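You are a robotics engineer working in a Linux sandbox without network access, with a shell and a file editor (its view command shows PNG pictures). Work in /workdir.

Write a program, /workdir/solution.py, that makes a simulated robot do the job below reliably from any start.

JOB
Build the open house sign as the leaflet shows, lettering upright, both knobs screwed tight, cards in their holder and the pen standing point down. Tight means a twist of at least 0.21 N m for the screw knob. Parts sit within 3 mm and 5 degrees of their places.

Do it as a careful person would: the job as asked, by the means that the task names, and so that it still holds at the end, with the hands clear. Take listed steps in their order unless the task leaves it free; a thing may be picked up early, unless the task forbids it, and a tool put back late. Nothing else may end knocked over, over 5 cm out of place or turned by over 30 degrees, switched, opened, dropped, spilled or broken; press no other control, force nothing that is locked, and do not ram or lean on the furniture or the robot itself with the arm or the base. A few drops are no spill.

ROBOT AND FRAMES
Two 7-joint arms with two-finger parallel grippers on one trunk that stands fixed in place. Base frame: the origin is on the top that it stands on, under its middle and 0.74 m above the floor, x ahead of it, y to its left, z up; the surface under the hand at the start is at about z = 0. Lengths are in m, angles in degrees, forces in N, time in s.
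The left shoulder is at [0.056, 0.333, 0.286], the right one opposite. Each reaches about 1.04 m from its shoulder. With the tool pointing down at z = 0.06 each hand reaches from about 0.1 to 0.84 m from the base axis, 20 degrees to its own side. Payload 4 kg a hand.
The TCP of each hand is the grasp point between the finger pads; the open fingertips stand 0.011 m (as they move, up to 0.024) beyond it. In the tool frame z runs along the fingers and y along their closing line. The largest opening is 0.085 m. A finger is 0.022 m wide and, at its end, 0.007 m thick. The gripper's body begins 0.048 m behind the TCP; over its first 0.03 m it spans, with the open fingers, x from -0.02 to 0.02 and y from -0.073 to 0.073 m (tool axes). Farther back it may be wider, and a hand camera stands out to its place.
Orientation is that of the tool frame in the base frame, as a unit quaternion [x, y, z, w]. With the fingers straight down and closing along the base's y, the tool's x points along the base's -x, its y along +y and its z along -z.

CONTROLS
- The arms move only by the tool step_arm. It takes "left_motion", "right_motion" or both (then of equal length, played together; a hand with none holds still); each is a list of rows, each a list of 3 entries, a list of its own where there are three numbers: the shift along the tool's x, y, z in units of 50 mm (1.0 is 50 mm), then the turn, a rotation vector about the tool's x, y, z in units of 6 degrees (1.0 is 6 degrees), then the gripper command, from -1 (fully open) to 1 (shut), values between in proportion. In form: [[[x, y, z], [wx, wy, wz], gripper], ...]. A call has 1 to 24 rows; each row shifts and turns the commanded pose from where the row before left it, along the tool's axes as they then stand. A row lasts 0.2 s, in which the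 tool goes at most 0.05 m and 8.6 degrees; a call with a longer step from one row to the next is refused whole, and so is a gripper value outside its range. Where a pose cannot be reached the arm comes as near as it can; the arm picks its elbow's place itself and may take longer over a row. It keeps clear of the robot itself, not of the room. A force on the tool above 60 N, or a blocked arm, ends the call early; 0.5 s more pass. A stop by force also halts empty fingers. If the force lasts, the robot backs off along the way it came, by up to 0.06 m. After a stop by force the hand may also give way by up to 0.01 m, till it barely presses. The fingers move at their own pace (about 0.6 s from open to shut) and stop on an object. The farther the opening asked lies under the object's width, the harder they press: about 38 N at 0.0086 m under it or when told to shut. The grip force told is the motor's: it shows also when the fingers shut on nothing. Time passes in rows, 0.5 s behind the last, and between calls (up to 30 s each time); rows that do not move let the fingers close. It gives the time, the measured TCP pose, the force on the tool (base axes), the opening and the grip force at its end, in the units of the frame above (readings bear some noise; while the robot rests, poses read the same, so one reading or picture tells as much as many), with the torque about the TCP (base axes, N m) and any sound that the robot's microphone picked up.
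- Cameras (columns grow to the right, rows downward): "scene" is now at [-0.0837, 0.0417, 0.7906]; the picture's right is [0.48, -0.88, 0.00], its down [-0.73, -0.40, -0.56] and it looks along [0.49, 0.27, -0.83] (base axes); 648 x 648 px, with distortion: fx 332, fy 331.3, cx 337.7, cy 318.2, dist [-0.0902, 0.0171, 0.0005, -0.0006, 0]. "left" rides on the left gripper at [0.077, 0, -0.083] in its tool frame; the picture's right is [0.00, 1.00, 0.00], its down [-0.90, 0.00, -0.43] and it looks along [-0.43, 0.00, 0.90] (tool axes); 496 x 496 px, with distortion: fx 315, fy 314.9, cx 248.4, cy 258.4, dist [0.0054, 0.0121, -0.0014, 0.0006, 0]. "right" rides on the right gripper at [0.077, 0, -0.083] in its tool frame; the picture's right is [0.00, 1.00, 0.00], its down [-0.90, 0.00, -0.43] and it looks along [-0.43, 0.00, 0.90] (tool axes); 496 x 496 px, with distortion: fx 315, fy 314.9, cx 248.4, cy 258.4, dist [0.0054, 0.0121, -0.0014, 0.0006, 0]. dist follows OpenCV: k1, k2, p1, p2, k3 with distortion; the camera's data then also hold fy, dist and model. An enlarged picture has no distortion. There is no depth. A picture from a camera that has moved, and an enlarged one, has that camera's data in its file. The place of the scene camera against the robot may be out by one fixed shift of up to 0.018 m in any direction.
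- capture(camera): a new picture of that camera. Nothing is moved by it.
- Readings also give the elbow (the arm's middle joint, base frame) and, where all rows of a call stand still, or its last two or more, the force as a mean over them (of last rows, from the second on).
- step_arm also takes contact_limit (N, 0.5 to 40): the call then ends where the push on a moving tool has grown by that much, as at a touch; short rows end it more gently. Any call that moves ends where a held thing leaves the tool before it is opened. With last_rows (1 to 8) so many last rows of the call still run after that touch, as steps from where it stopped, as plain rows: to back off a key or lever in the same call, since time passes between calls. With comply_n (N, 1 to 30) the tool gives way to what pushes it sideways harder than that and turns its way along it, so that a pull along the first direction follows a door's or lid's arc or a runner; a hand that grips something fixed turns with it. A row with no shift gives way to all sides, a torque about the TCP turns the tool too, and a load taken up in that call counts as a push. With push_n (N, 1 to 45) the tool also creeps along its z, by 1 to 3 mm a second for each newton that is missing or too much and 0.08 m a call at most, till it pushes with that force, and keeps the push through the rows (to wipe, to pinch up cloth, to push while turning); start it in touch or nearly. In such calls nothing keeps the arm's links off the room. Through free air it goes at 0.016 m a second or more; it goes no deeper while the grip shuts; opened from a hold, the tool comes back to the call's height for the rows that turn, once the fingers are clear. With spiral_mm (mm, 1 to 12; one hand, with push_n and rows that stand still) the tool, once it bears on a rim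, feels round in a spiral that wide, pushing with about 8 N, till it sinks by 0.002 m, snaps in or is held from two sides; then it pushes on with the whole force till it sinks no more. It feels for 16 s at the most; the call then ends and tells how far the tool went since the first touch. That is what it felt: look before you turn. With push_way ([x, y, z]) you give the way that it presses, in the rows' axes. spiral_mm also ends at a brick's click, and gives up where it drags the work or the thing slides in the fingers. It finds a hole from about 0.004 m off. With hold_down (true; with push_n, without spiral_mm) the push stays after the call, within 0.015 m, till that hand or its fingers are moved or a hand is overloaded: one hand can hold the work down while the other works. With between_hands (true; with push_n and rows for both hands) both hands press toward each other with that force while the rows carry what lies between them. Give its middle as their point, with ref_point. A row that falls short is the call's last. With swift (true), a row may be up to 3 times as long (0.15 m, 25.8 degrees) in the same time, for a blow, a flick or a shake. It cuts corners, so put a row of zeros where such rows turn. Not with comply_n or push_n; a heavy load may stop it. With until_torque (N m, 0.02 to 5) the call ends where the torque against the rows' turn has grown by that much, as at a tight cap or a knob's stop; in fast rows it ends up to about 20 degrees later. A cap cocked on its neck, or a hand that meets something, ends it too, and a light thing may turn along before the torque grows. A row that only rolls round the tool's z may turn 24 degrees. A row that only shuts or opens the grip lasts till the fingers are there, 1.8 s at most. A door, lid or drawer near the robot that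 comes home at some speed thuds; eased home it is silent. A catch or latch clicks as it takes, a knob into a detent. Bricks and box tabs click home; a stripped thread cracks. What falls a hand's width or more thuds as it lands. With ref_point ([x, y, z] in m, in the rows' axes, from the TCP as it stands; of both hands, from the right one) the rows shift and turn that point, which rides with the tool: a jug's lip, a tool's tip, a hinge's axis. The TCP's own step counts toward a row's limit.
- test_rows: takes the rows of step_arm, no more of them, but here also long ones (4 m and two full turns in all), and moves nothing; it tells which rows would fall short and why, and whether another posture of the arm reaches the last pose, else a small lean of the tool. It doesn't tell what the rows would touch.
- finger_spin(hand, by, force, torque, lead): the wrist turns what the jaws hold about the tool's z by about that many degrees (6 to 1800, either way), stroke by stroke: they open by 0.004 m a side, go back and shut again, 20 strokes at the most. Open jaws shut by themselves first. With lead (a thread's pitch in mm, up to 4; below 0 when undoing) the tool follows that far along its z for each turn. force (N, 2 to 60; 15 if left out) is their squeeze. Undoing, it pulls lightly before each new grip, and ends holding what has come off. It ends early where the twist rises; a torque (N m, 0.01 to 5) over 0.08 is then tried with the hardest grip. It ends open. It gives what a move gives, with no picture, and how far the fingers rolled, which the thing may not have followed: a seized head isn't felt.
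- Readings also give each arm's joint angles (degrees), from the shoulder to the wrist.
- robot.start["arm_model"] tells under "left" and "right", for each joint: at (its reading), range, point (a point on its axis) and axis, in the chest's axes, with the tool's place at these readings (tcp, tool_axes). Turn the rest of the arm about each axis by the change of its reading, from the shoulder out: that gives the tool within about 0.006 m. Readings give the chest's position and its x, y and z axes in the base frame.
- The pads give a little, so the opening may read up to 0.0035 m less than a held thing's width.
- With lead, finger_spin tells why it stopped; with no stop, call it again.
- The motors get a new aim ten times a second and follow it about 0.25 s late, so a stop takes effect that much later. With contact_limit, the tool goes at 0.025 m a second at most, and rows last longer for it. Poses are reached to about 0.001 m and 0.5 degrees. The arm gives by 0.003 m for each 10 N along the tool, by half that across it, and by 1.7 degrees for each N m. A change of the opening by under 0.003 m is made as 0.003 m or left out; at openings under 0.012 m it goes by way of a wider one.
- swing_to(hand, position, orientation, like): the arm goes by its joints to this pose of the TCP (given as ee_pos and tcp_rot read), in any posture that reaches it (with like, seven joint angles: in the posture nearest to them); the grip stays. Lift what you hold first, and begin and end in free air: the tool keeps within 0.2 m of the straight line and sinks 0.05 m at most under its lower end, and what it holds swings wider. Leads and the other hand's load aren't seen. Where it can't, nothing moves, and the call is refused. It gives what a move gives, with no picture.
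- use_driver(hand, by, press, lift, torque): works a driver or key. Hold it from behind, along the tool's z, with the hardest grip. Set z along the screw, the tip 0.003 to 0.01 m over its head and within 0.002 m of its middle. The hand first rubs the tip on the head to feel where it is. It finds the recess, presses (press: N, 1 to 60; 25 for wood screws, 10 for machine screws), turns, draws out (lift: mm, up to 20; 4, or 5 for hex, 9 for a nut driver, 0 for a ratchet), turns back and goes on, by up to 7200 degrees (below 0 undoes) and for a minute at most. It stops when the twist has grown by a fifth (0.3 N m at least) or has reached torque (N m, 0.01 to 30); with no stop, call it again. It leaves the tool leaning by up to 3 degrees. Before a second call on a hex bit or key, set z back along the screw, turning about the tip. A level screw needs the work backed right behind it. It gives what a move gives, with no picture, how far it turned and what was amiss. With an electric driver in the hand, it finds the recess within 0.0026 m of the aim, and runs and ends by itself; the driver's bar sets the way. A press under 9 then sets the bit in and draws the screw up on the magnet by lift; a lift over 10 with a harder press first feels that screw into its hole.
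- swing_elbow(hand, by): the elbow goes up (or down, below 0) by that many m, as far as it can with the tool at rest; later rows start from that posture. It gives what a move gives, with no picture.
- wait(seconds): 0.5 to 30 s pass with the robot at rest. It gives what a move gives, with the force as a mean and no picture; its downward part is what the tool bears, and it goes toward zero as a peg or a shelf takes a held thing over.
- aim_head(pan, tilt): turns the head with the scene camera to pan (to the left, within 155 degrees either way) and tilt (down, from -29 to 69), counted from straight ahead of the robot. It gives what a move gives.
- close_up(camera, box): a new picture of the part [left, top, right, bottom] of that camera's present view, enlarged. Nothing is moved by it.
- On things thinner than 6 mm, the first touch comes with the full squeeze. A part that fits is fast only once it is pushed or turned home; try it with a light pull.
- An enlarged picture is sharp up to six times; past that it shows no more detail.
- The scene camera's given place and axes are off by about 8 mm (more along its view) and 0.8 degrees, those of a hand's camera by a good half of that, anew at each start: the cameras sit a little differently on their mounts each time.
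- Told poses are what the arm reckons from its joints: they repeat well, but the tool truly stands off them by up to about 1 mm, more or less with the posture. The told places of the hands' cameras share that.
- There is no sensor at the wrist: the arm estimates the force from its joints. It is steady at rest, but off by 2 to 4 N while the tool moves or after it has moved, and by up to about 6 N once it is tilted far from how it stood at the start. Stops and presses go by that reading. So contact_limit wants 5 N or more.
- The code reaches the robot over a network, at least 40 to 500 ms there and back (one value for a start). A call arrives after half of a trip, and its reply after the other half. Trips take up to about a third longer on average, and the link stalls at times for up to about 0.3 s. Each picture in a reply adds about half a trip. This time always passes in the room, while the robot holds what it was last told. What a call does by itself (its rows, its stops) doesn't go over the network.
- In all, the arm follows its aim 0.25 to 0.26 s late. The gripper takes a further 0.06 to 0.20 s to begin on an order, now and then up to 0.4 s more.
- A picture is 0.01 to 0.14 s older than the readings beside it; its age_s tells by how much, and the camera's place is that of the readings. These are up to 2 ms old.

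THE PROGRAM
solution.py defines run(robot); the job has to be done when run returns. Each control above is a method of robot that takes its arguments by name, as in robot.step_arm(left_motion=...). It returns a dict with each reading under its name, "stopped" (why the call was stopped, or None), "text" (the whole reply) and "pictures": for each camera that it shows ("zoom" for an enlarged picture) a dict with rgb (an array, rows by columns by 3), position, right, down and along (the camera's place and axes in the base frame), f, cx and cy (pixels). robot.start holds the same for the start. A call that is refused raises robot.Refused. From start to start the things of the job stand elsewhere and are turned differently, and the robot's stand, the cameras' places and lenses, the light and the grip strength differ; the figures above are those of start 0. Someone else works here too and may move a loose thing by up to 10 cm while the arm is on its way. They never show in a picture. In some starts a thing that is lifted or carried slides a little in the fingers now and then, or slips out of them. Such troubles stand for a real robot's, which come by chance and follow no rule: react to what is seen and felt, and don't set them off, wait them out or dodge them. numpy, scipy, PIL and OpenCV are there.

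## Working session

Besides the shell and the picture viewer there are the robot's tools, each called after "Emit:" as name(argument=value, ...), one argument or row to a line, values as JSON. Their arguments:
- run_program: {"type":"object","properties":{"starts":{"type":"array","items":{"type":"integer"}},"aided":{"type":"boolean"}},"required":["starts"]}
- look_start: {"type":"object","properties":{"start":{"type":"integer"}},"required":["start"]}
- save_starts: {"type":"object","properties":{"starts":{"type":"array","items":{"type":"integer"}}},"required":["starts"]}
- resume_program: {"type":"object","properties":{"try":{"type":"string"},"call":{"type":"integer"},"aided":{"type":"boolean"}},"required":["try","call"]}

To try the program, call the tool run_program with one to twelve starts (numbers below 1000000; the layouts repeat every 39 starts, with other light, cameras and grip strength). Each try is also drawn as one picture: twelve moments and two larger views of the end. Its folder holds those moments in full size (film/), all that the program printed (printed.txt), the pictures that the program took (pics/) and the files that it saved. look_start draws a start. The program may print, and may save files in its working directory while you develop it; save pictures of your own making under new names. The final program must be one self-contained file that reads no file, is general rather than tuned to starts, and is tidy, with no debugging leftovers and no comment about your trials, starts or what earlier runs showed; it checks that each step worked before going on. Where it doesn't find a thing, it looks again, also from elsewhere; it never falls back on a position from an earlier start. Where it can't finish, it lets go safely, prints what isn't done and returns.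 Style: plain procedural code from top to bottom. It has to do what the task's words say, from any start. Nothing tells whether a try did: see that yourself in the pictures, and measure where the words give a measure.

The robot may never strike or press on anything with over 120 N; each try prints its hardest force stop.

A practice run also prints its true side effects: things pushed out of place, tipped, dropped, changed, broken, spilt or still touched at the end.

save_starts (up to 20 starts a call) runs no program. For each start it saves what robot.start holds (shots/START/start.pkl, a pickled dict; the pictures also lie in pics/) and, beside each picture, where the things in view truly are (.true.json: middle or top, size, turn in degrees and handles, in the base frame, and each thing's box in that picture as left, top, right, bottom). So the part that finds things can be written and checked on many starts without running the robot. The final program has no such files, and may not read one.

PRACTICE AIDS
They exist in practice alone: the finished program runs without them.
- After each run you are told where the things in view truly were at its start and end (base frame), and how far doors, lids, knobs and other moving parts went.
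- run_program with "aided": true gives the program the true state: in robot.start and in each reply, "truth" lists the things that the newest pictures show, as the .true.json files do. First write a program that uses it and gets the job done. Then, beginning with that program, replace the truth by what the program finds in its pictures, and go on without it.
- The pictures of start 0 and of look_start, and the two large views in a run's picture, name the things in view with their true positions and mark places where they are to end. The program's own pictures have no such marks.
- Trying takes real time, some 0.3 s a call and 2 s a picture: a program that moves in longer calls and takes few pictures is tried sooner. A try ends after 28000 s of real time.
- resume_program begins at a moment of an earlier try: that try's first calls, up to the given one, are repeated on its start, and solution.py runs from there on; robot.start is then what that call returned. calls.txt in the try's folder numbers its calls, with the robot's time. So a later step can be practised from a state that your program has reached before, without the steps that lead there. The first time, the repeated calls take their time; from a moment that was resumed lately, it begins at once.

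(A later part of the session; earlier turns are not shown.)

```bash
cd /workdir && cat src/f_see.py src/g_find.py
```

```text
# ---------------------------------------------------------------- pictures

# A tint is log red/green, log blue/green and log brightness, less the mat's. A colour is a set of soft rules for it:
# weights for the three, and the sums at which the rule begins to hold and holds fully.
UNCOLOURED = [([0.83, 0.55, 0], -0.2, -0.08), ([-0.83, -0.55, 0], -0.16, -0.07), ([0, -1, 0], -0.2, -0.08)]
COLOURS = {
    'walnut': [([0.83, 0.55, -0.03], 0.03, 0.09), ([-0.83, -0.55, 0], -0.35, -0.22)],
    'white': UNCOLOURED + [([1.2, -1.2, 1], 0.15, 0.5), ([-1, 1, -0.22], -0.52, -0.4), ([0, 0, 1], -0.45, 0),
                           ([-0.83, -0.55, 0], -0.09, -0.04)],
    'black': UNCOLOURED + [([0, 0, -1], -0.1, 0.8)],
    'brass': [([0, -1, 0], 0.42, 0.7), ([1, 0, 0], -0.15, 0)],
    'green': [([-0.83, -0.55, 0], 0.08, 0.28), ([0.45, -1, 0], -0.05, 0.08), ([-1, 0, 0], -0.15, -0.03)],
    'red': [([0.83, 0.55, 0], 0.16, 0.36)],
    'blue': [([0.3, 1, 0], 0.05, 0.18), ([-1, 0, 0], -0.3, -0.15)],
    'teal': [([-1, -0.6, 0], 0.1, 0.35), ([-0.45, 1, 0], -0.05, 0.08)],
}

lenses = {}  # by camera: its error against the told pose, the doubt (m) that is left, and the mat's tint in it


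def fill_hull(image, uv, value):
    corners = np.round(np.clip(uv, -20000, 20000)).astype(np.int32)
    cv2.fillConvexPoly(image, cv2.convexHull(corners), value)


def blind_spots(camera):
    """The parts of the left arm that may be in a camera's way, as groups of balls in the base frame."""
    readings = hand['readings']
    balls = balls_at(readings['left_grip_width']).astype(float)
    y, z = balls[:, 1].copy(), balls[:, 2].copy()
    balls[:, :3] = apply(tool_pose(), balls[:, :3])
    groups = [balls[(side * y >= 0) & (z > -0.085)] for side in (-1, 1)]
    if camera == 'scene':
        joints = [SHOULDER * [1, 1, 0], SHOULDER, readings['left_elbow'], balls[-1, :3]]
        groups += [np.c_[[a, b], [radius, radius]] for a, b, radius in zip(joints, joints[1:], (0.055, 0.07, 0.07))]
        groups.append(balls[z < -0.075])
    return groups


def make_view(picture, camera, blind):
    """A picture made ready for use; 'open' marks where the arm is not in the way."""
    rgb = picture['rgb'].astype(np.float32)
    image = cv2.GaussianBlur(np.sqrt(rgb + 10) / 5, (0, 0), 0.8)
    logs = np.log(cv2.GaussianBlur(rgb, (0, 0), 0.8) + 8)
    view = dict(image=image, faint=max(1.5 * np.median(norm(image[:, 2:] - image[:, :-2])), 0.025),
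                tint=np.dstack([logs[..., 0] - logs[..., 1], logs[..., 2] - logs[..., 1], logs.mean(2)]),
                camera=camera, told=told_pose(picture), f=picture['f'],
                centre=np.array([picture['cx'], picture['cy']]), open=np.zeros(rgb.shape[:2], np.uint8))
    palm = int(picture['cy'] + 0.7 * picture['f']) if camera == 'left' else len(rgb)
    view['open'][3:min(palm, len(rgb) - 3), 3:-3] = 1
    for balls in blind:
        rims = balls[:, None, :3] + (balls[:, None, 3:] + lenses[camera]['doubt']) * unit(grid(*[[-1, 0, 1]] * 3))
        points = apply(into_camera(view), rims.reshape(-1, 3))
        fill_hull(view['open'], project(view, points[points[:, 2] > 0.015]), 0)
    return view


def look(camera, points=None, margin=0.012):
    """A picture with the arm at rest, enlarged to the given points."""
    first = hand['robot'].start['pictures'][camera]
    size = full = len(first['rgb'])
    corner = np.zeros(2)
    if points is not None:
        told = tool_pose() @ MOUNT if camera == 'left' else told_pose(first)
        seen = apply(inv(told @ lenses[camera]['error']), points)
        uv = project(dict(f=first['f'], centre=np.array([first['cx'], first['cy']])), seen)
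        rim = margin * first['f'] / np.maximum(seen[:, 2:], 0.03)
        lo, hi = np.clip((uv - rim).min(0), 0, full), np.clip((uv + rim).max(0), 0, full)
        size = int(np.clip((hi - lo).max(), full / 6 + 1, full))
        corner = np.clip((lo + hi - size) / 2, 0, full - size)
    left, top = (int(c) for c in corner)
    picture = hand['robot'].close_up(camera=camera, box=[left, top, left + size, top + size])['pictures']['zoom']
    return make_view(picture, camera, blind_spots(camera))


def told_pose(picture):
    axes = np.array([picture['right'], picture['down'], picture['along']]).T
    return frame(picture['position'], Rotation.from_matrix(axes).as_matrix())


def into_camera(view):
    return inv(view['told'] @ lenses[view['camera']]['error'])


def how_like(tints, colour):
    """How surely tints (less the mat's) are of a colour, from 0 to 1."""
    rules = [(tints @ np.float32(weights) - low) / (high - low) for weights, low, high in COLOURS[colour]]
    return np.clip(np.min(rules, 0), 0, 1)


def likeness(view, colour):
    """For each pixel, how surely it has the colour. For the mat's grey: how much less warm it is than most."""
    if colour == 'grey':
        warmth = view['tint'][..., 0] - view['tint'][..., 1]
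        return np.clip((np.percentile(warmth[view['open'] > 0], 75) - warmth) / 0.3, 0, 1)
    if colour not in view:
        view[colour] = how_like(view['tint'] - lenses[view['camera']]['tint'], colour)
    return view[colour]


def known(*leave_out):
    return [thing for name, thing in things.items() if name not in leave_out and thing['pose'] is not None]


def body_points(name):
    return apply(things[name]['pose'], things[name]['kind']['skin'])


def racks():
    return [each for thing in things.values() for each in thing['rack']]


def screens(view, *leave_out):
    """What may hide a thing, as solids in the camera's frame."""
    solids = racks()
    for thing in known('mat', *leave_out):
        solids += placed(thing['pose'], thing['kind']['cores'])
    return placed(into_camera(view), solids)


def unclaimed(view, solids):
    """Marks the pixels that show neither the robot nor one of the solids."""
    free = view['open'].copy()
    for S, half in solids + ROBOT_BODY * (view['camera'] == 'left'):
        points = apply(into_camera(view), skeleton([(S, half)], 0.1))
        if (points[:, 2] > 0.02).sum() > 2:
            fill_hull(free, project(view, points[points[:, 2] > 0.02]), 0)
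    return free.astype(np.float32)


def hulls(*leave_out):
    return [each for thing in known(*leave_out) for each in placed(thing['pose'], thing['kind']['hull'])]

# ---------------------------------------------------------------- finding things

def over(name, spots):
    """How far spots (x, y) lie within the rim of a flat thing; below zero outside it."""
    S, half = placed(things[name]['pose'], things[name]['kind']['hull'])[0]
    return (half[:2] - np.abs((spots - S[:2, 3]) @ S[:2, :2])).min(-1)


def floor_at(spots):
    """The height of the table, the mat or the base at spots (x, y)."""
    z = np.zeros(len(spots))
    for name, top in (('mat', MAT_TOP), ('base', MAT_TOP + 0.026)):
        if things[name]['pose'] is not None:
            z[over(name, spots) > 0] = top
    return z


def resting(kind, rest, spots, yaws):
    """Poses of a part that rests so with its middle over the spots, turned by the yaws."""
    poses = np.tile(np.eye(4), (len(spots), 1, 1))
    poses[:, :3, :3] = turns(Z, yaws) @ rest[:3, :3]
    poses[:, :2, 3] = spots - (poses[:, :3, :3] @ kind['middle'])[:, :2]
    poses[:, 2, 3] = floor_at(spots) + rest[2, 3] - (kind['edges'][:, :3] @ rest[2, :3]).min()
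    return poses


def outline_scores(kind, poses, maps, depth):
    """For each pose, how well and how evenly the part's colour lies inside its outline and not outside."""
    S, half = kind['outline']
    contrasts, shown, lengths = [], [], []
    for view, colour, free in maps:
        M = (into_camera(view) @ poses @ S).astype(np.float32)
        sight = unit(-np.einsum('nji,nj->ni', M[:, :3, :3], M[:, :3, 3]))
        for axis, extent, direction in zip(np.eye(3), half, M.T[:3, :3].transpose(0, 2, 1)):
            across = np.cross(sight, axis)
            along = np.linspace(-0.7, 0.7, 2 + int(4 * extent / half.max()), dtype=np.float32) * np.float32(extent)
            for side in (-1, 1):
                rims = np.sign(side * across) * half + np.multiply.outer([-depth, depth], side * unit(across))
                rims = np.einsum('nij,snj->sni', M[:, :3, :3], rims.astype(np.float32)) + M[:, :3, 3]
                uv = project(view, rims[:, None] + along[:, None, None] * direction)
                counts = pick(free, uv).prod(0)
                within, without = pick(colour, uv)
                contrasts.append((counts * (within - without)).sum(0) / np.maximum(counts.sum(0), 1))
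                shown.append(counts.mean(0))
                lengths.append(np.sqrt(norm(across) * extent))
    contrasts, shown, lengths = np.reshape([contrasts, shown, lengths], (3, len(maps), 6, -1))
    weights = shown * lengths / lengths.sum(1, keepdims=True)
    total = weights.sum((0, 1)) + 0.15
    mean = (weights * contrasts).sum((0, 1)) / total
    uneven = (weights * np.maximum(mean - contrasts, 0)).sum((0, 1)) / total
    return (mean - 0.5 * uneven) * np.minimum(weights.sum(1).max(0) / 0.7, 1)


def by_silhouette(kind, near, maps):
    """The poses with their middle near a point in which a rounded part best covers the patch of its colour."""
    middles = near + grid(*[[-0.004, 0, 0.004]] * 3)
    attitudes = [(0, 0), (180, 0), *grid([25, 60, 90, 125, 154], steps(0, 330, 30)), *grid([100], steps(15, 345, 30))]
    poses = np.array([[frame(middle) @ turn(Z, yaw) @ turn(X, tilt) @ frame(-kind['middle']) for middle in middles]
                      for tilt, yaw in attitudes])
    scores = np.zeros(poses.shape[:2])
    for view, colour, free in maps:
        M = into_camera(view) @ poses
        lumps = [project(view, lump @ M[..., :3, :3].swapaxes(2, 3) + M[..., None, :3, 3]) for lump in kind['lumps']]
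        corner = np.concatenate(lumps, 2).min((0, 1, 2))
        scale = 64 / (np.concatenate(lumps, 2) - corner).max()
        gain = cv2.warpAffine((colour - 0.4) * free, np.c_[np.eye(2), -corner] * scale, (64, 64))
        for k in np.ndindex(scores.shape):
            mask = np.zeros((64, 64), np.float32)
            for uv in lumps:
                fill_hull(mask, (uv[k] - corner) * scale, 1)
            scores[k] += np.vdot(mask, gain)
    return [poses[k, np.argmax(scores[k])] for k in [*np.argsort(-scores.max(1))[:4], 0]]


def tumble(kind, pose, maps):
    """Lets a pose wander in all ways, by ever smaller steps, to where its outline fits best."""
    S, half = kind['outline']
    levers = np.sqrt(half @ half - half ** 2)
    chance = np.random.default_rng(0)
    for spread in (0.012, 0.009, 0.006, 0.004, 0.003, 0.002):
        moves = np.tile(np.eye(4), (1200, 1, 1))
        moves[1:, :3, 3] = chance.normal(0, spread, (1199, 3)) * chance.random((1199, 1))
        moves[1:, :3, :3] = Rotation.from_rotvec(chance.normal(0, spread / levers, (1199, 3)) * 0.7).as_matrix()
        poses = pose @ S @ moves @ inv(S)
        scores = outline_scores(kind, poses, maps, np.clip(spread, 0.002, 0.004))
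        pose = poses[np.argmax(scores)]
    return pose


def colour_maps(name, views, shunned=()):
    """For each view: the view, where it shows a thing's colour, and where nothing else lays claim to it."""
    colour, floors = things[name]['kind']['colour'], ('mat', 'base') if things[name]['moved'] else ('mat',)
    claimed = [(S, half + 0.002) for S, half in [*hulls(name, *floors), *shunned]]
    speck = np.ones((3, 3) if colour == 'white' else (1, 1), np.uint8)
    return [(view, cv2.GaussianBlur(cv2.morphologyEx(likeness(view, colour), cv2.MORPH_OPEN, speck), (0, 0), 0.7),
             unclaimed(view, claimed)) for view in views]


def colour_layer(maps, spots, height):
    """How much of the colour shows at a height over the floor at spots (x, y), in the views that see there."""
    points = np.c_[spots, floor_at(spots) + height]
    colours, counts = 0, 0.3
    for view, colour, free in maps:
        uv = project(view, apply(into_camera(view), points))
        colours, counts = colours + pick(colour * free, uv), counts + pick(free, uv)
    return np.float32(colours / counts)


def search(name, maps, near, radius):
    """The likeliest poses of a thing that rests within a radius of a spot, with their scores; the best first."""
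    kind = things[name]['kind']
    S, half = kind['outline']
    step = np.clip(np.median(half) / 3, 0.003, 0.015)
    yaw_step = min(np.degrees(1.5 * step / half.max()), 15)
    ticks, around = (step * np.arange(-int(r / step) - 3, int(r / step) + 4) for r in (radius, norm(half)))
    spots, cells = near[:2] + grid(ticks, ticks), grid(around, around, [0])
    allowed = name == 'mat' or (norm(spots) > 0.075) & (over('mat', spots) > -ROOM_ROUND_MAT)
    found = []
    for rest in kind['lies']:
        box = resting(kind, rest, np.full((1, 2), 9.0), np.zeros(1))[0] @ S
        tall = np.abs(box[2, :3]) @ half
        rises = tall * np.array([-0.7, 0, 0.7] if tall > 0.016 else [0])
        layers = [colour_layer(maps, spots, box[2, 3] + rise).reshape(len(ticks), -1) for rise in rises]
        trials = []
        for yaw in np.arange(0, 360 if rest[2, 2] < 0.99 else 1 if kind['twins'] is ALL_ROUND else 180, yaw_step):
            hint = 0
            for rise, layer in zip(rises, layers):
                outside = (np.abs((cells + rise * Z) @ (turn(Z, yaw) @ box)[:3, :3]) - half).max(1) / step
                inside, ring = outside < 0.5, (outside > 0.5) & (outside < 2.5)
                kernel = np.float32(inside / inside.sum() - 0.4 * ring / ring.sum()).reshape(len(around), -1)
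                hint = hint + cv2.filter2D(layer, -1, kernel).ravel() * allowed / len(rises)
            trials.append(np.c_[spots, np.full(len(spots), yaw), hint][hint > 0.1])
        trials = np.vstack(trials)
        trials = trials[np.argsort(-trials[:, 3])[:20000], :3]
        if not len(trials):
            continue
        merits = outline_scores(kind, resting(kind, rest, trials[:, :2], trials[:, 2]), maps, step)
        while merits.max() > 0.03 and sum(each[2] is rest for each in found) < 4:
            top = trials[np.argmax(merits)]
            merits[norm(trials[:, :2] - top[:2]) < max(half.max() / 2, 0.02)] = 0
            for wide in (1.5, 0.5):
                close = top + grid(*[np.linspace(-wide, wide, 7)] * 3) * [step, step, yaw_step]
                poses = resting(kind, rest, close[:, :2], close[:, 2])
                scores = outline_scores(kind, poses, maps, 0.75 * step)
                top = close[np.argmax(scores)]
            found.append((scores.max(), poses[np.argmax(scores)], rest))
    return sorted((each[:2] for each in found), key=lambda each: -each[0])


def paint_match(name, pose, views):
    """For each of a thing's colours, how much of it shows where it should."""
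    kind, matches = things[name]['kind'], []
    for colour, points in kind['paint']:
        values = [[0.0]]
        for view in views:
            M = into_camera(view) @ pose
            uv = project(view, apply(M, points))
            seen = ((pick(view['open'], uv) > 0) & ~hidden(inv(M)[:3, 3], points, [kind['outline']], -0.0004)
                    & ~hidden(np.zeros(3), apply(M, points), screens(view, name), -0.0004))
            values.append(pick(likeness(view, colour), uv[seen]))
        matches.append(np.concatenate(values).mean())
    return matches


def fit_thing(name, guess, views, sigma, reach, axes=None, hosts=()):
    """Lays a thing on its edges from a guess that is good to sigma (shifts and turns along the axes).

    Hosts may each shift a little, and so may the head's view against the hand's. Gives the pose, the share of edges
    found, the match of the colours, a score from both, the hosts' shifts, and the share of their edges that is amiss."""
    kind = things[name]['kind']
    pivot = frame(apply(guess, kind['middle']), None if axes is None else axes[:3, :3])
    rest = inv(pivot) @ guess

    def placing(view, k):
        M, head = into_camera(view), view['camera'] == 'scene'
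        if k < 0:
            return lambda x: M @ shifted(pivot, head * x[6:9]) @ nudge(x) @ rest
        return lambda x: M @ shifted(things[hosts[k]]['pose'], head * x[6:9] + x[9:].reshape(-1, 3)[k])

    models = {name: kind, **{host: dict(things[host]['kind'], edges=things[host]['kind']['mouth']) for host in hosts}}
    jobs = [(view, models[each], placing(view, k), screens(view, each))
            for k, each in enumerate(models, -1) for view in views]
    slack = 0.0007 * any(view['camera'] == 'left' for view in views)
    x, tally = fit(jobs, [*sigma, slack, slack, slack, *[0.0015, 0.0015, 0.0007] * len(hosts)], reach)
    points, found = tally.reshape(-1, len(views), 2).sum(1).T
    pose = pivot @ nudge(x) @ rest
    paint = paint_match(name, pose, views)
    return dict(pose=pose, points=points[0], share=found[0] / (points[0] + 3), paint=paint[0],
                score=found[0] / (points[0] + 20) + 0.3 * sum(paint) + kind['bias'] * (pose[2, 2] > 0.8),
                shifts=x[9:].reshape(-1, 3), amiss=np.sum(points[1:] - found[1:]) / (np.sum(points[1:]) + 20))


def best_fit(name, guesses, views, sigma, reach, axes=None):
    return max((fit_thing(name, guess, views, sigma, reach, axes) for guess in guesses), key=lambda each: each['score'])


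def levelled(kind, pose):
    """The pose in which the part rests on what is under it, if that is near the given one; else None."""
    for rest in kind['lies'] + kind['rests']:
        for turned in (rest, rest @ turn(Z, 180), rest @ turn(Z, 90), rest @ turn(Z, -90)):
            up = pose[:3, :3] @ turned[2, :3]
            if kind['twins'] is ALL_ROUND and rest[2, 2] < 0.99:
                up = Z - pose[2, 2] * pose[:3, 2]
            if angle(up, Z) < 15:
                middle = apply(pose, kind['middle'])
                level = about(middle, turn(unit(np.cross(up, Z)), angle(up, Z))) @ pose
                gap = apply(level, kind['edges'][:, :3])[:, 2].min() - floor_at(middle[None, :2])[0] - rest[2, 3]
                if abs(gap) < 0.006:
                    return shifted(level, -gap * Z)
    return None


def lookalikes(kind, pose):
    return [pose @ about(kind['middle'], T) for T in kind['lookalikes']]


def candidates(name, views):
    """Poses that a thing may have near where it is thought to be."""
    thing, kind, maps = things[name], things[name]['kind'], colour_maps(name, views)
    found = search(name, maps, apply(thing['pose'], kind['middle']), 0.05)
    poses = [pose for score, pose in found[:3] if score > 0.6 * found[0][0]]
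    if thing['moved'] or not kind['rack']:
        poses = [tumble(kind, pose, maps) for pose in poses[:2]] + poses
    if poses and kind['lumps']:
        poses = by_silhouette(kind, apply(poses[0], kind['middle']), maps)
    return [each for pose in [thing['pose'], *poses] for each in lookalikes(kind, pose)]


def judge(name, guesses, views, seats):
    """The best fit from the guesses. A part is taken to rest level or in a seat unless it clearly looks otherwise."""
    thing, kind = things[name], things[name]['kind']
    fits = [fit_thing(name, seat, views, [0.001, 0.001, 0, 0.7, 0.7, 1.5], 0.003) for seat in seats]
    length = np.eye(3)[np.argmax(kind['outline'][1])]
    if thing['moved'] or not kind['rack']:
        loosely = [0.004, 0.004, 0.002, 3, 3, 6]
        pose = best_fit(name, guesses, views, loosely, 0.005)['pose']
        free = best_fit(name, [pose @ frame(slide * length) for slide in (0, -0.006, 0.006)], views, loosely, 0.004)
        fits.append(dict(free, score=free['score'] - 0.1))
        guesses = [free['pose'], *guesses]
    levels = [pose for pose in (levelled(kind, guess) for guess in guesses) if pose is not None]
    if levels:
        flatly = [0.004, 0.004, 0, 0, 0, 6]
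        pose = best_fit(name, levels, views, flatly, 0.005)['pose']
        slides = [0, -0.006, 0.006] if abs(pose[2, :3] @ length) < 0.1 else [0]
        fits.append(best_fit(name, [pose @ frame(slide * length) for slide in slides], views, flatly, 0.003))
    return max(fits, key=lambda each: each['score'])


def spot(name, views, near, radius, shunned=()):
    """Finds a thing roughly in pictures from afar. Tells whether it was found."""
    kind = things[name]['kind']
    things[name].update(pose=None, sure=False)
    found = search(name, colour_maps(name, views, shunned), near, radius)
    guesses = [pose for score, pose in found[:6] if score > max(0.5 * found[0][0], 0.12)]
    if name == 'base':
        guesses = [each for guess in guesses for each in lookalikes(kind, guess)]
    if guesses:
        things[name]['pose'] = best_fit(name, guesses, views, [0.005, 0.005, 0, 0, 0, 3], 0.006)['pose']
    return bool(guesses)


def calibrate(camera, views, names, sigma, reach, loose):
    """Finds the error of a camera's told pose from standing things, whose own places may be off by loose.

    Gives the share of their edges that this camera shows."""
    def moved(name, x):
        dx, dy, yaw = x[6:].reshape(-1, 3)[names.index(name)]
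        return things[name]['pose'] @ nudge([dx, dy, 0, 0, 0, yaw])

    def placing(view, name):
        M, own = into_camera(view), view['camera'] == camera
        return lambda x: inv(nudge(own * x)) @ M @ moved(name, x)

    jobs = [(view, things[name]['kind'], placing(view, name), screens(view, name)) for view in views for name in names]
    x, tally = fit(jobs, [sigma] * 3 + [sigma * 100] * 3 + [loose, loose, loose * 200] * len(names), reach)
    lenses[camera]['error'] = lenses[camera]['error'] @ nudge(x)
    for name in names:
        things[name]['pose'] = moved(name, x)
    points, found = tally[[job[0]['camera'] == camera for job in jobs]].sum(0)
    return found / (points + 3)


def calibrate_from_afar(view):
    """Calibrates a camera that may be far off, from a picture of the base. Tells whether that worked."""
    camera, trials = view['camera'], []
    for shift in grid(*[steps(-0.04, 0.04, 0.01)] * 2, [0]):
        lenses[camera]['error'] = frame(shift)
        trials.append((calibrate(camera, [view], ['base'], 0.01, 0.009, 0), lenses[camera]['error']))
    share, lenses[camera]['error'] = max(trials, key=lambda trial: trial[0])
    return share > 0.5


def mat_tint(views):
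    points = apply(things['mat']['pose'], grid(steps(-0.13, 0.13, 0.01), steps(-0.35, 0.35, 0.01), [MAT_TOP]))
    tints = []
    for view in views:
        uv = project(view, apply(into_camera(view), points))
        tints.append(pick(view['tint'], uv[pick(view['open'], uv) > 0]))
    return np.median(np.vstack(tints), 0)


def find_clutter(views):
    """Boxes round whatever is neither bare mat, bare table nor a known thing: low on the mat, high beside it."""
    cell, centre = 0.002, things['mat']['pose'][:2, 3]
    xs, ys = steps(-0.3, 0.3, cell) + centre[0], steps(-0.66, 0.66, cell) + centre[1]
    spots = grid(xs, ys)
    within = over('mat', spots)
    foreign, seen = np.abs(within) > 0.006, np.zeros(len(spots), bool)
    claimed = [(S, half + 0.004) for S, half in racks() + hulls('mat')]
    for view in views:
        uv = project(view, apply(into_camera(view), np.c_[spots, (within > 0) * MAT_TOP]))
        tint = pick(view['tint'], uv) - lenses['left']['tint']
        warm = tint[:, 0] - tint[:, 1]
        free = pick(unclaimed(view, claimed), uv) > 0
        foreign &= ~free | np.where(within > 0, warm > 0.18, warm < 0.15)
        seen |= free
    mask = (foreign & seen).reshape(len(xs), len(ys)).astype(np.uint8)
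    count, labels = cv2.connectedComponents(cv2.morphologyEx(mask, cv2.MORPH_CLOSE, np.ones((3, 3), np.uint8)))
    solids = []
    for label in range(1, count):
        cells = labels.ravel() == label
        on_mat = within[cells].mean() > 0
        middle, size, yaw = cv2.minAreaRect(spots[cells].astype(np.float32))
        if cells.sum() >= (3 if on_mat else 100):
            top = 0.021 if on_mat else 0.15 if cells.sum() * cell ** 2 > 0.4 * size[0] * size[1] else 0.01
            half = np.array(size) / 2 + 0.002
            solids.append(solid([*-half, 0], [*half, top], frame([*middle, 0]) @ turn(Z, yaw)))
    return solids
```

```bash
cd /workdir && cat src/c_arm.py src/e_move.py src/h_plan.py
```

```text
# ---------------------------------------------------------------- the arm's shape and reach

SHOULDER = np.array([0.06, 0.33, 0.286])
UPPER_ARM, FOREARM, HAND, SIDESTEP = 0.4208, 0.3143, 0.3095, 0.0246
JOINT_LOW = np.array([-150, -60, 10, -105, 8, -165])
JOINT_HIGH = np.array([100, 100, 144.5, 105, 112, 165])
DOWN = turn(Y, 180)
MOUNT = frame([0.077, 0, -0.0827]) @ turn(Z, 90) @ turn(X, -25.5)
WIDEST = 0.0853
ROBOT_BODY = ([solid([-0.02, -0.048, 0], [0.02, 0.048, 0.34], frame(SHOULDER * [1, 1, 0]) @ turn(Z, a))
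               for a in (0, 45, 90, 135)]
              + [solid([-0.05, -0.045, 0], [0.06, 0.045, 0.9])])


def fingertip(width):
    """How far the fingers end beyond the TCP."""
    return np.sqrt(0.0575 ** 2 - (width / 2 - 0.0057) ** 2) - 0.033


def chain(a, b, count, xs, radius):
    """Balls along a finger's link from a to b (both given as y, z)."""
    return [(x, y, z, radius) for y, z in np.linspace(a, b, count) for x in xs]


def hand_balls(width):
    """The gripper, its camera and the wrist as balls (x, y, z, radius) in the tool's frame."""
    w, tip = width / 2, fingertip(width)
    crank = 0.8 * (1 - width / WIDEST)
    knuckle = (0.0306 + 0.0317 * np.cos(crank - 0.12), -0.0835 + 0.0317 * np.sin(crank - 0.12))
    joint = (w + 0.0257, tip - 0.052)
    finger = (chain((w, tip), (w + 0.0065, tip), 2, (-0.011, 0, 0.011), 0)
              + chain((w + 0.0033, tip - 0.007), (w + 0.0033, tip - 0.034), 4, (-0.0077, 0.0077), 0.0033)
              + chain((w + 0.008, tip - 0.011), (w + 0.008, tip - 0.035), 3, (-0.003, 0.003), 0.005)
              + chain((w + 0.016, tip - 0.044), joint, 2, (0,), 0.008)
              + chain(joint, knuckle, 5, (0,), 0.0075)
              + chain((0.046, -0.08), (0.046, -0.08), 1, (0,), 0.012)
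              + chain((w + 0.0085, tip - 0.0445), (0.0132, -0.0775), 3, (-0.0135, 0.0135), 0.006))
    side = finger + [(-0.015, 0.022, -0.08, 0.016), (0.015, 0.022, -0.08, 0.016), (0.058, 0.025, -0.175, 0.025)]
    middle = ([(0, 0, -0.1, 0.038), (0.083, 0, -0.097, 0.021), (0.055, 0, -0.112, 0.014),
               (-0.04, 0, -0.105, 0.02), (-0.04, 0, -0.128, 0.02)]
              + [(0, 0, z, 0.046) for z in (-0.135, -0.17, -0.21, -0.25)] + [(0, 0, -HAND, 0.06)])
    return np.vstack([side, np.array(side) * [1, -1, 1, 1], middle])


HAND_BALLS = np.array([hand_balls(mm / 1000) for mm in range(86)], np.float32)


def balls_at(width):
    return HAND_BALLS[np.clip(np.round(np.asarray(width) * 1000).astype(int), 0, 85)]


def clearance(tools, balls, solids, floor=0.0):
    """The least gap (up to 0.04 m) between the balls and the table or the solids, for each pose of the tool."""
    tools = tools.astype(np.float32)
    centres = balls[..., :3].astype(np.float32) @ tools[:, :3, :3].transpose(0, 2, 1) + tools[:, None, :3, 3]
    radii = np.broadcast_to(balls[..., 3], centres.shape[:2])
    least = np.minimum((centres[..., 2] - radii).min(1) - floor, 0.04)
    lo, hi = centres.min(0) - radii[0, :, None] - 0.04, centres.max(0) + radii[0, :, None] + 0.04
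    for S, half in solids:
        span = np.abs(S[:3, :3]) @ half
        near = ((lo < S[:3, 3] + span) & (hi > S[:3, 3] - span)).all(1)
        if near.any():
            q = np.abs((centres[:, near] - np.float32(S[:3, 3])) @ np.float32(S[:3, :3])) - np.float32(half)
            outside = np.maximum(q, 0)
            gaps = np.sqrt(np.einsum('nki,nki->nk', outside, outside)) - radii[:, near]
            least = np.minimum(least, np.where(gaps > 0, gaps, -1).min(1))
    return least


def turns(axis, degrees):
    return Rotation.from_rotvec(np.radians(degrees)[:, None] * axis).as_matrix()


def joints_for(tools):
    """Angles of joints 1, 2, 4, 5, 6 and 7 for poses of the tool, with the elbow up and joint 3 at zero."""
    x, y, h = (tools[:, :3, 3] - HAND * tools[:, :3, 2] - SHOULDER).T
    r = np.sqrt(np.maximum(x * x + y * y - SIDESTEP ** 2, 1e-6))
    d = np.hypot(r, h)
    lift = np.arccos(np.clip((UPPER_ARM ** 2 + d * d - FOREARM ** 2) / (2 * UPPER_ARM * d), -1, 1))
    bend = np.arccos(np.clip((d * d - UPPER_ARM ** 2 - FOREARM ** 2) / (2 * UPPER_ARM * FOREARM), -1, 1))
    j1, j2, j4 = np.degrees([np.arctan2(SIDESTEP, r) - np.arctan2(y, x), np.arctan2(r, h) - lift, bend])
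    W = turns(Y, -j2 - j4) @ turns(Z, j1) @ tools[:, :3, :3]
    j5, j6, j7 = np.degrees([np.arctan2(W[:, 1, 2], W[:, 0, 2]), np.arccos(np.clip(W[:, 2, 2], -1, 1)),
                             np.arctan2(-W[:, 2, 1], W[:, 2, 0])])
    return np.c_[j1, j2, j4, j5, j6, j7]


def tools_for(joints):
    j1, j2, j4, j5, j6, j7 = joints.T
    plane = turns(Z, -j1)
    upper, fore = plane @ turns(Y, j2), plane @ turns(Y, j2 + j4)
    tools = np.tile(np.eye(4), (len(joints), 1, 1))
    tools[:, :3, :3] = fore @ turns(Z, j5) @ turns(Y, j6) @ turns(Z, j7 + 180)
    tools[:, :3, 3] = (SHOULDER + SIDESTEP * plane[:, :, 1] + UPPER_ARM * upper[:, :, 2] + FOREARM * fore[:, :, 2]
                       + HAND * tools[:, :3, 2])
    return tools


def strain(tools):
    """Zero for poses that the arm reaches with ease, more near its limits, infinite beyond them."""
    joints = joints_for(tools)
    spare = np.minimum(joints - JOINT_LOW, JOINT_HIGH - joints) / [20, 20, 7, 30, 15, 25]
    return np.where(spare.min(1) < 0, np.inf, (np.maximum(1 - spare, 0) ** 2).sum(1))

# ---------------------------------------------------------------- moving the left arm

# robot, readings, aim (the commanded pose), opening, load (a part's name and its pose in the tool's frame),
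# way out (the poses that lead from a tight place into free air)
hand = {}
# by name: kind, pose (None while unknown), the solids of its rack, and how far the work on it has come
things = {}
# solids for whatever else stands on the table
clutter = []


class Trouble(Exception):
    """A step did not work."""


class NoGrip(Trouble):
    """A part lies where the fingers cannot get at it."""


def tool_pose(side='left'):
    readings = hand['readings']
    return frame(readings[side + '_ee_pos'], Rotation.from_quat(readings[side + '_tcp_rot']).as_matrix())


def grip_width():
    return hand['readings']['left_grip_width']


def rows_along(start, path, grip, pace=0.04):
    rows = []
    for goal in path:
        shift, spin = goal[:3, 3] - start[:3, 3], offset(inv(start) @ goal)[3:]
        count = int(max(1, np.ceil(norm(shift) / pace), np.ceil(norm(spin) / 7.5)))
        for i in range(count):
            axes = (start @ nudge(np.r_[0, 0, 0, spin * i / count]))[:3, :3]
            rows.append([(axes.T @ shift / count / 0.05).tolist(), (spin / count / 6).tolist(), grip])
        start = goal
    return rows


def grip_command():
    return float(np.clip(1 - 2 * hand['opening'] / WIDEST, -1, 1))


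def follow(path, pace=0.04, **options):
    """Takes the tool through the poses. Gives why it was stopped, or None."""
    rows = rows_along(hand['aim'], path, grip_command(), pace)
    for i in range(0, len(rows), 24):
        hand['readings'] = hand['robot'].step_arm(left_motion=rows[i:i + 24], **options)
        stopped = hand['readings']['stopped']
        if stopped:
            settle()
            hand['aim'] = tool_pose()
            return stopped
    hand['aim'] = path[-1]
    return None


def move(path, **options):
    """Like follow, where the whole way has to be free."""
    stopped = follow(path, **options)
    if stopped:
        raise Trouble('the arm was stopped: ' + stopped)
    miss = offset(inv(path[-1]) @ tool_pose())
    if norm(miss[:3]) > 0.006 or norm(miss[3:]) > 2:
        raise Trouble('the arm fell short of its aim')


def settle():
    hand['readings'] = hand['robot'].wait(seconds=0.5)


def set_opening(width):
    """Opens or shuts the fingers, and gives the opening that they reach."""
    hand['opening'] = min(width, WIDEST)
    follow([hand['aim']])
    return grip_width()


def walls():
    """The table stands in a corner: solids beyond the mat's far side and beyond its left end."""
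    if things['mat']['pose'] is None:
        return []
    x, y = body_points('mat')[:, :2].max(0) + ROOM_ROUND_MAT
    return [solid([x + 0.025, -2, 0], [2, 2, 2]), solid([-2, y, 0], [2, 2, 2])]


def obstacles(*leave_out):
    """The solids that the hand has to keep clear of."""
    return ROBOT_BODY + walls() + clutter + racks() + hulls(*leave_out)


def carried_balls():
    balls = balls_at(grip_width())
    if not hand['load']:
        return balls
    name, within = hand['load']
    points = apply(within, things[name]['kind']['skin'])
    return np.vstack([balls, np.c_[points, np.full(len(points), 0.001)]])


def raised(T, z):
    return shifted(T, Z * max(z - T[2, 3], 0))


def lifted(T, z):
    """The pose raised toward a height, as far as the wrist can keep the tool's attitude."""
    poses = np.array([raised(T, height) for height in steps(T[2, 3], max(z, T[2, 3]), 0.01)])
    joints = joints_for(poses)
    easy = (joints[:, 4] < 114) & (joints[:, 2] > 8) & (joints[:, 2] < 145) & (np.abs(joints[:, 3]) < 120)
    return poses[max(np.argmin(np.r_[easy, False]) - 1, 0)]


def route(goal):
    """The lowest clear way to a pose: straight up, across by the joints, in an arch if need be, straight down."""
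    start, balls = hand['aim'], carried_balls()
    solids = obstacles(hand['load'] and hand['load'][0])
    best, best_gap = None, 0.003
    for arch, crest in [(0, 0.5), *grid([12, 24, 36], [0.5, 0.15, 0.85])]:
        for z in steps(min(start[2, 3], goal[2, 3], 0.55), 0.56, 0.015):
            ends = np.array([lifted(start, z), lifted(goal, z)])
            joints = joints_for(ends)
            length = max(np.abs(joints[1] - joints[0]).max() / 2, 100 * norm(ends[1, :3, 3] - ends[0, :3, 3]))
            joints = np.linspace(*joints, 2 + int(length + 2 * arch))
            joints[:, 1] -= np.interp(np.linspace(0, 1, len(joints)), [0, crest, 1], [0, arch, 0])
            across = tools_for(joints)
            gap = clearance(across, balls, solids).min()
            if gap > best_gap + 0.0002 * arch and np.allclose(across[[0, -1]], ends, atol=1e-4):
                best, best_gap = [ends[0], *across[3:-2:3], ends[1]], gap
            if best_gap > 0.02:
                return best
        if best is not None and best_gap > 0.02 - 0.0006 * arch:
            break
    if best is None:
        raise Trouble('there is no clear way for the arm')
    return best


def square_elbow():
    """Brings the elbow back over the arm's line, which keeps the wrist's joints where they were planned."""
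    j1, j2, j4, j5, j6, j7 = joints_for(hand['aim'][None])[0].tolist()
    room = clearance(hand['aim'][None], carried_balls(), obstacles(hand['load'] and hand['load'][0]))[0]
    if abs(hand['readings']['left_joint angles'][2]) > 20 and room > 0.02:
        try:
            hand['readings'] = hand['robot'].swing_to(
                hand='left', position=hand['aim'][:3, 3].tolist(), like=[j1, j2, 0, j4, j5, j6, j7],
                orientation=Rotation.from_matrix(hand['aim'][:3, :3]).as_quat().tolist())
        except hand['robot'].Refused:
            pass


def travel(goal):
    path = route(goal)
    if path[0][2, 3] > hand['aim'][2, 3] + 0.002:
        move(path[:1])
    move(path[1:])
    square_elbow()
    if goal[2, 3] < hand['aim'][2, 3] - 0.0001:
        move([goal], pace=0.03)


def park_right_arm():
    """Lifts the right hand, then takes it off to its own side."""
    start = tool_pose('right')
    high = raised(start, 0.38)
    rows = rows_along(start, [high, frame([0.35, -0.3, high[2, 3]], high[:3, :3])], -1)
    for i in range(0, len(rows), 24):
        hand['readings'] = hand['robot'].step_arm(right_motion=rows[i:i + 24])

# ---------------------------------------------------------------- choosing grasps and places

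PICK_PLAY, RELEASE_PLAY, REGRASP_COST = 0.013, 0.009, 8.0


def make_place(pose, entry=0.0, hosts=(), aside=(0, 0, 0), cost=0.0, give=6.0, axial=False):
    """A pose for a part.

    entry: how deep it sinks into its hosts; aside: a step out from under an overhang; give: how far it may lean
    as it goes in; axial: it is to be screwed on."""
    way = [0 * Z, (entry + (0.03 if axial else 0.014)) * Z]
    if any(aside):
        way[1:] = (entry + 0.008) * Z, (entry + 0.014) * Z + aside
    return dict(pose=pose, entry=entry, hosts=hosts, way=np.array(way), cost=cost, give=give, axial=axial)


def tool_costs(tools, widths, place, play, solids):
    """What it costs to have the hand at these poses, and to come and go there; infinite where it cannot be."""
    costs = 0.7 * (1 - tools[:, 2, 2] ** 2) / tools[:, 2, 2] ** 2 + 6 * tools[:, 2, 1] ** 2
    way = np.vstack([place['way'], place['way'][-1] + 0.1 * Z])
    for shift in way:
        costs += strain(shifted(tools, shift)) * (1 if shift[2] == 0 else 0.3)
    gaps = np.where(costs < np.inf, 0.04, 0)
    stops = [(way[0], 0)] + [(shift, play) for a, b in zip(way, way[1:])
                             for shift in np.linspace(a, b, 1 + int(np.ceil(norm(b - a) / 0.02)), endpoint=False)]
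    for shift, wider in stops:
        live = gaps > 0.001
        if live.any():
            gaps[live] = np.minimum(gaps[live], clearance(shifted(tools[live], shift), balls_at(widths[live] + wider), solids))
    return np.where(gaps > 0.001, costs + (np.maximum(0.008 - gaps, 0) / 0.0025) ** 2, np.inf)


def place_costs(name, place, play, grasps, widths):
    """The cost of each grasp with the part at the place, and the tool's pose for it."""
    twins = np.array(things[name]['kind']['twins'])
    tools = place['pose'] @ twins[:, None] @ grasps
    costs = np.full(tools.shape[:2], np.inf)
    fair = (tools[..., 2, 2] < (-0.96 if place['axial'] else -0.45)) & (np.abs(tools[..., 2, 1]) < 0.5)
    if fair.any():
        costs[fair] = tool_costs(tools[fair], np.broadcast_to(widths, fair.shape)[fair], place, play, obstacles(name))
        costs[fair] += norm(tools[fair][:, :3, 0] - hand['aim'][:3, 0]) * 0.4
    if place['axial']:
        costs += 50 * (1 + tools[..., 2, 2]) + 400 * norm(grasps[:, :2, 3])
    best = np.argmin(costs, 0)
    return costs.min(0) + place['cost'], tools[best, np.arange(len(grasps))]


def free_spots(name, count=6):
    """Level spots on or by the mat with room for a part and a hand, away from where the sign is built."""
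    radius = norm(things[name]['kind']['hull'][0][1])
    spots = grid(steps(-0.22, 0.22, 0.01), steps(-0.45, 0.45, 0.01)) + things['mat']['pose'][:2, 3]
    within = over('mat', spots)
    spots = spots[(np.abs(within) > radius + 0.005) & (within > -radius - 0.025)]
    tools = np.array([frame([*at, z + 0.025]) @ DOWN for at, z in zip(spots, floor_at(spots))])
    solids = [(S, half) for S, half in obstacles(name) if S[2, 3] + half[2] > MAT_TOP + 0.001]
    solids.append(solid([-0.065, -0.125, 0], [0.065, 0.125, 0.2], things['base']['pose']))
    room = clearance(tools, np.array([[0, 0, 0.01, radius + 0.005], [0, 0, -0.12, 0.06]]), solids, -1)
    merit = np.minimum(room, 0.02) + 0.01 * (floor_at(spots) > 0) - 0.05 * abs(norm(spots - SHOULDER[:2]) - 0.45)
    chosen = []
    while len(chosen) < count and merit.max() > -0.5:
        chosen.append(spots[np.argmax(merit)])
        merit[norm(spots - chosen[-1]) < 0.08] = -1
    return chosen


def resting_places(name, rests):
    kind, places = things[name]['kind'], []
    for at in free_spots(name):
        for rest in rests:
            yaws = np.arange(0, 360 / len(kind['twins']) if rest[2, 2] > 0.99 else 360, 30.0)
            cost = 2.0 * (over('mat', at) < 0) + 3 * norm(at - things[name]['pose'][:2, 3])
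            places += [make_place(pose, cost=cost) for pose in resting(kind, rest, np.tile(at, (len(yaws), 1)), yaws)]
    return places


def whence(name, goals):
    """The place from which a part is to be taken."""
    thing = things[name]
    near = min(goals, key=lambda goal: norm(goal['pose'][:3, 3] - thing['pose'][:3, 3]))
    if near['hosts'] and norm(near['pose'][:2, 3] - thing['pose'][:2, 3]) < 0.015:
        sunk = max(near['pose'][2, 3] + near['entry'] - thing['pose'][2, 3], 0)
        return make_place(thing['pose'], sunk, aside=(near['way'][-1] - near['way'][1]) * [1, 1, 0])
    return make_place(thing['pose'], 0.03)


def add_rests(name, onward):
    """Adds places to put the part down on its way, with what it costs to get from them to a goal."""
    kind, rests = things[name]['kind'], resting_places(name, things[name]['kind']['rests'])
    at_rest = np.array([place_costs(name, rest, PICK_PLAY, kind['grasps'], kind['widths'])[0] for rest in rests])
    best = np.min(onward['costs'], 0)
    for _ in range(3):
        by_rest = at_rest + (at_rest + kind['costs'] + best).min(1, keepdims=True) + REGRASP_COST
        best = np.minimum(best, by_rest.min(0))
    onward['places'] += rests
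    onward['costs'] += list(by_rest)


def plan_move(name, goals, onward):
    """Chooses a grasp and where to put the part: at a goal, or at a rest from which the goal is in reach.

    onward keeps what has been worked out about the goals and rests from call to call. Where there is no room for
    a square grip, the part is gripped askew, and the fingers turn it as they close."""
    thing, kind = things[name], things[name]['kind']
    grasps = kind['grasps'], kind['widths']
    if not onward:
        onward.update(places=list(goals), grasp=[],
                      costs=[place_costs(name, goal, RELEASE_PLAY, *grasps)[0] for goal in goals])
    for skew, tip, wider in kind['skews']:
        start, openings = whence(name, goals), np.minimum(kind['widths'] + PICK_PLAY + wider, WIDEST)
        askew = turn(Z, skew) @ turn(unit(np.cross(Z, thing['pose'][:3, 2])), tip)
        start['pose'] = about(apply(thing['pose'], kind['middle']), askew) @ thing['pose']
        costs, tools = place_costs(name, start, PICK_PLAY + wider, *grasps)
        costs += kind['costs'] + thing['doubts']
        costs[clearance(tools, balls_at(openings), placed(thing['pose'], kind['cores']), -1) < 0.0015] = np.inf
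        if np.min(costs + onward['costs']) > 3 * REGRASP_COST and len(onward['places']) == len(goals) and kind['rests']:
            add_rests(name, onward)
        totals = costs + onward['costs']
        totals[:, onward['grasp']] -= 4
        place, grasp = np.unravel_index(np.argmin(totals), totals.shape)
        if totals[place, grasp] < np.inf:
            onward['grasp'] = [grasp]
            return dict(tool=tools[grasp], grasp=grasp, width=kind['widths'][grasp], opening=openings[grasp],
                        askew=wider > 0, start=start, place=onward['places'][place], cost=totals[place, grasp])
    raise NoGrip('there is no way to grip the ' + name)


def place_for_load(places):
    """The best of the places for the part as it sits in the hand, with its pose there; None if none will do."""
    name, within = hand['load']
    width = np.array([grip_width()])
    options = [place_costs(name, place, RELEASE_PLAY, inv(within)[None], width) + (place,) for place in places]
    cost, tool, place = min(options, key=lambda option: option[0][0], default=([np.inf], None, None))
    return dict(place, pose=tool[0] @ within) if cost[0] < np.inf else None


def leaning_place(place):
    """The part's pose at the place, leaning within its give if the hand needs that; None if that is not enough."""
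    name, within = hand['load']
    width = np.array([grip_width()] * 5)
    leans = np.array([0, 0.5, -0.5, 1, -1]) * place['give']
    poses = np.array([about(place['pose'][:3, 3], turn(hand['aim'][:3, 1], lean)) @ place['pose'] for lean in leans])
    costs = tool_costs(poses @ inv(within), width, place, RELEASE_PLAY, obstacles(name))
    costs += 8 * (leans / place['give']) ** 2
    return poses[np.argmin(costs)] if costs.min() < np.inf else None
```

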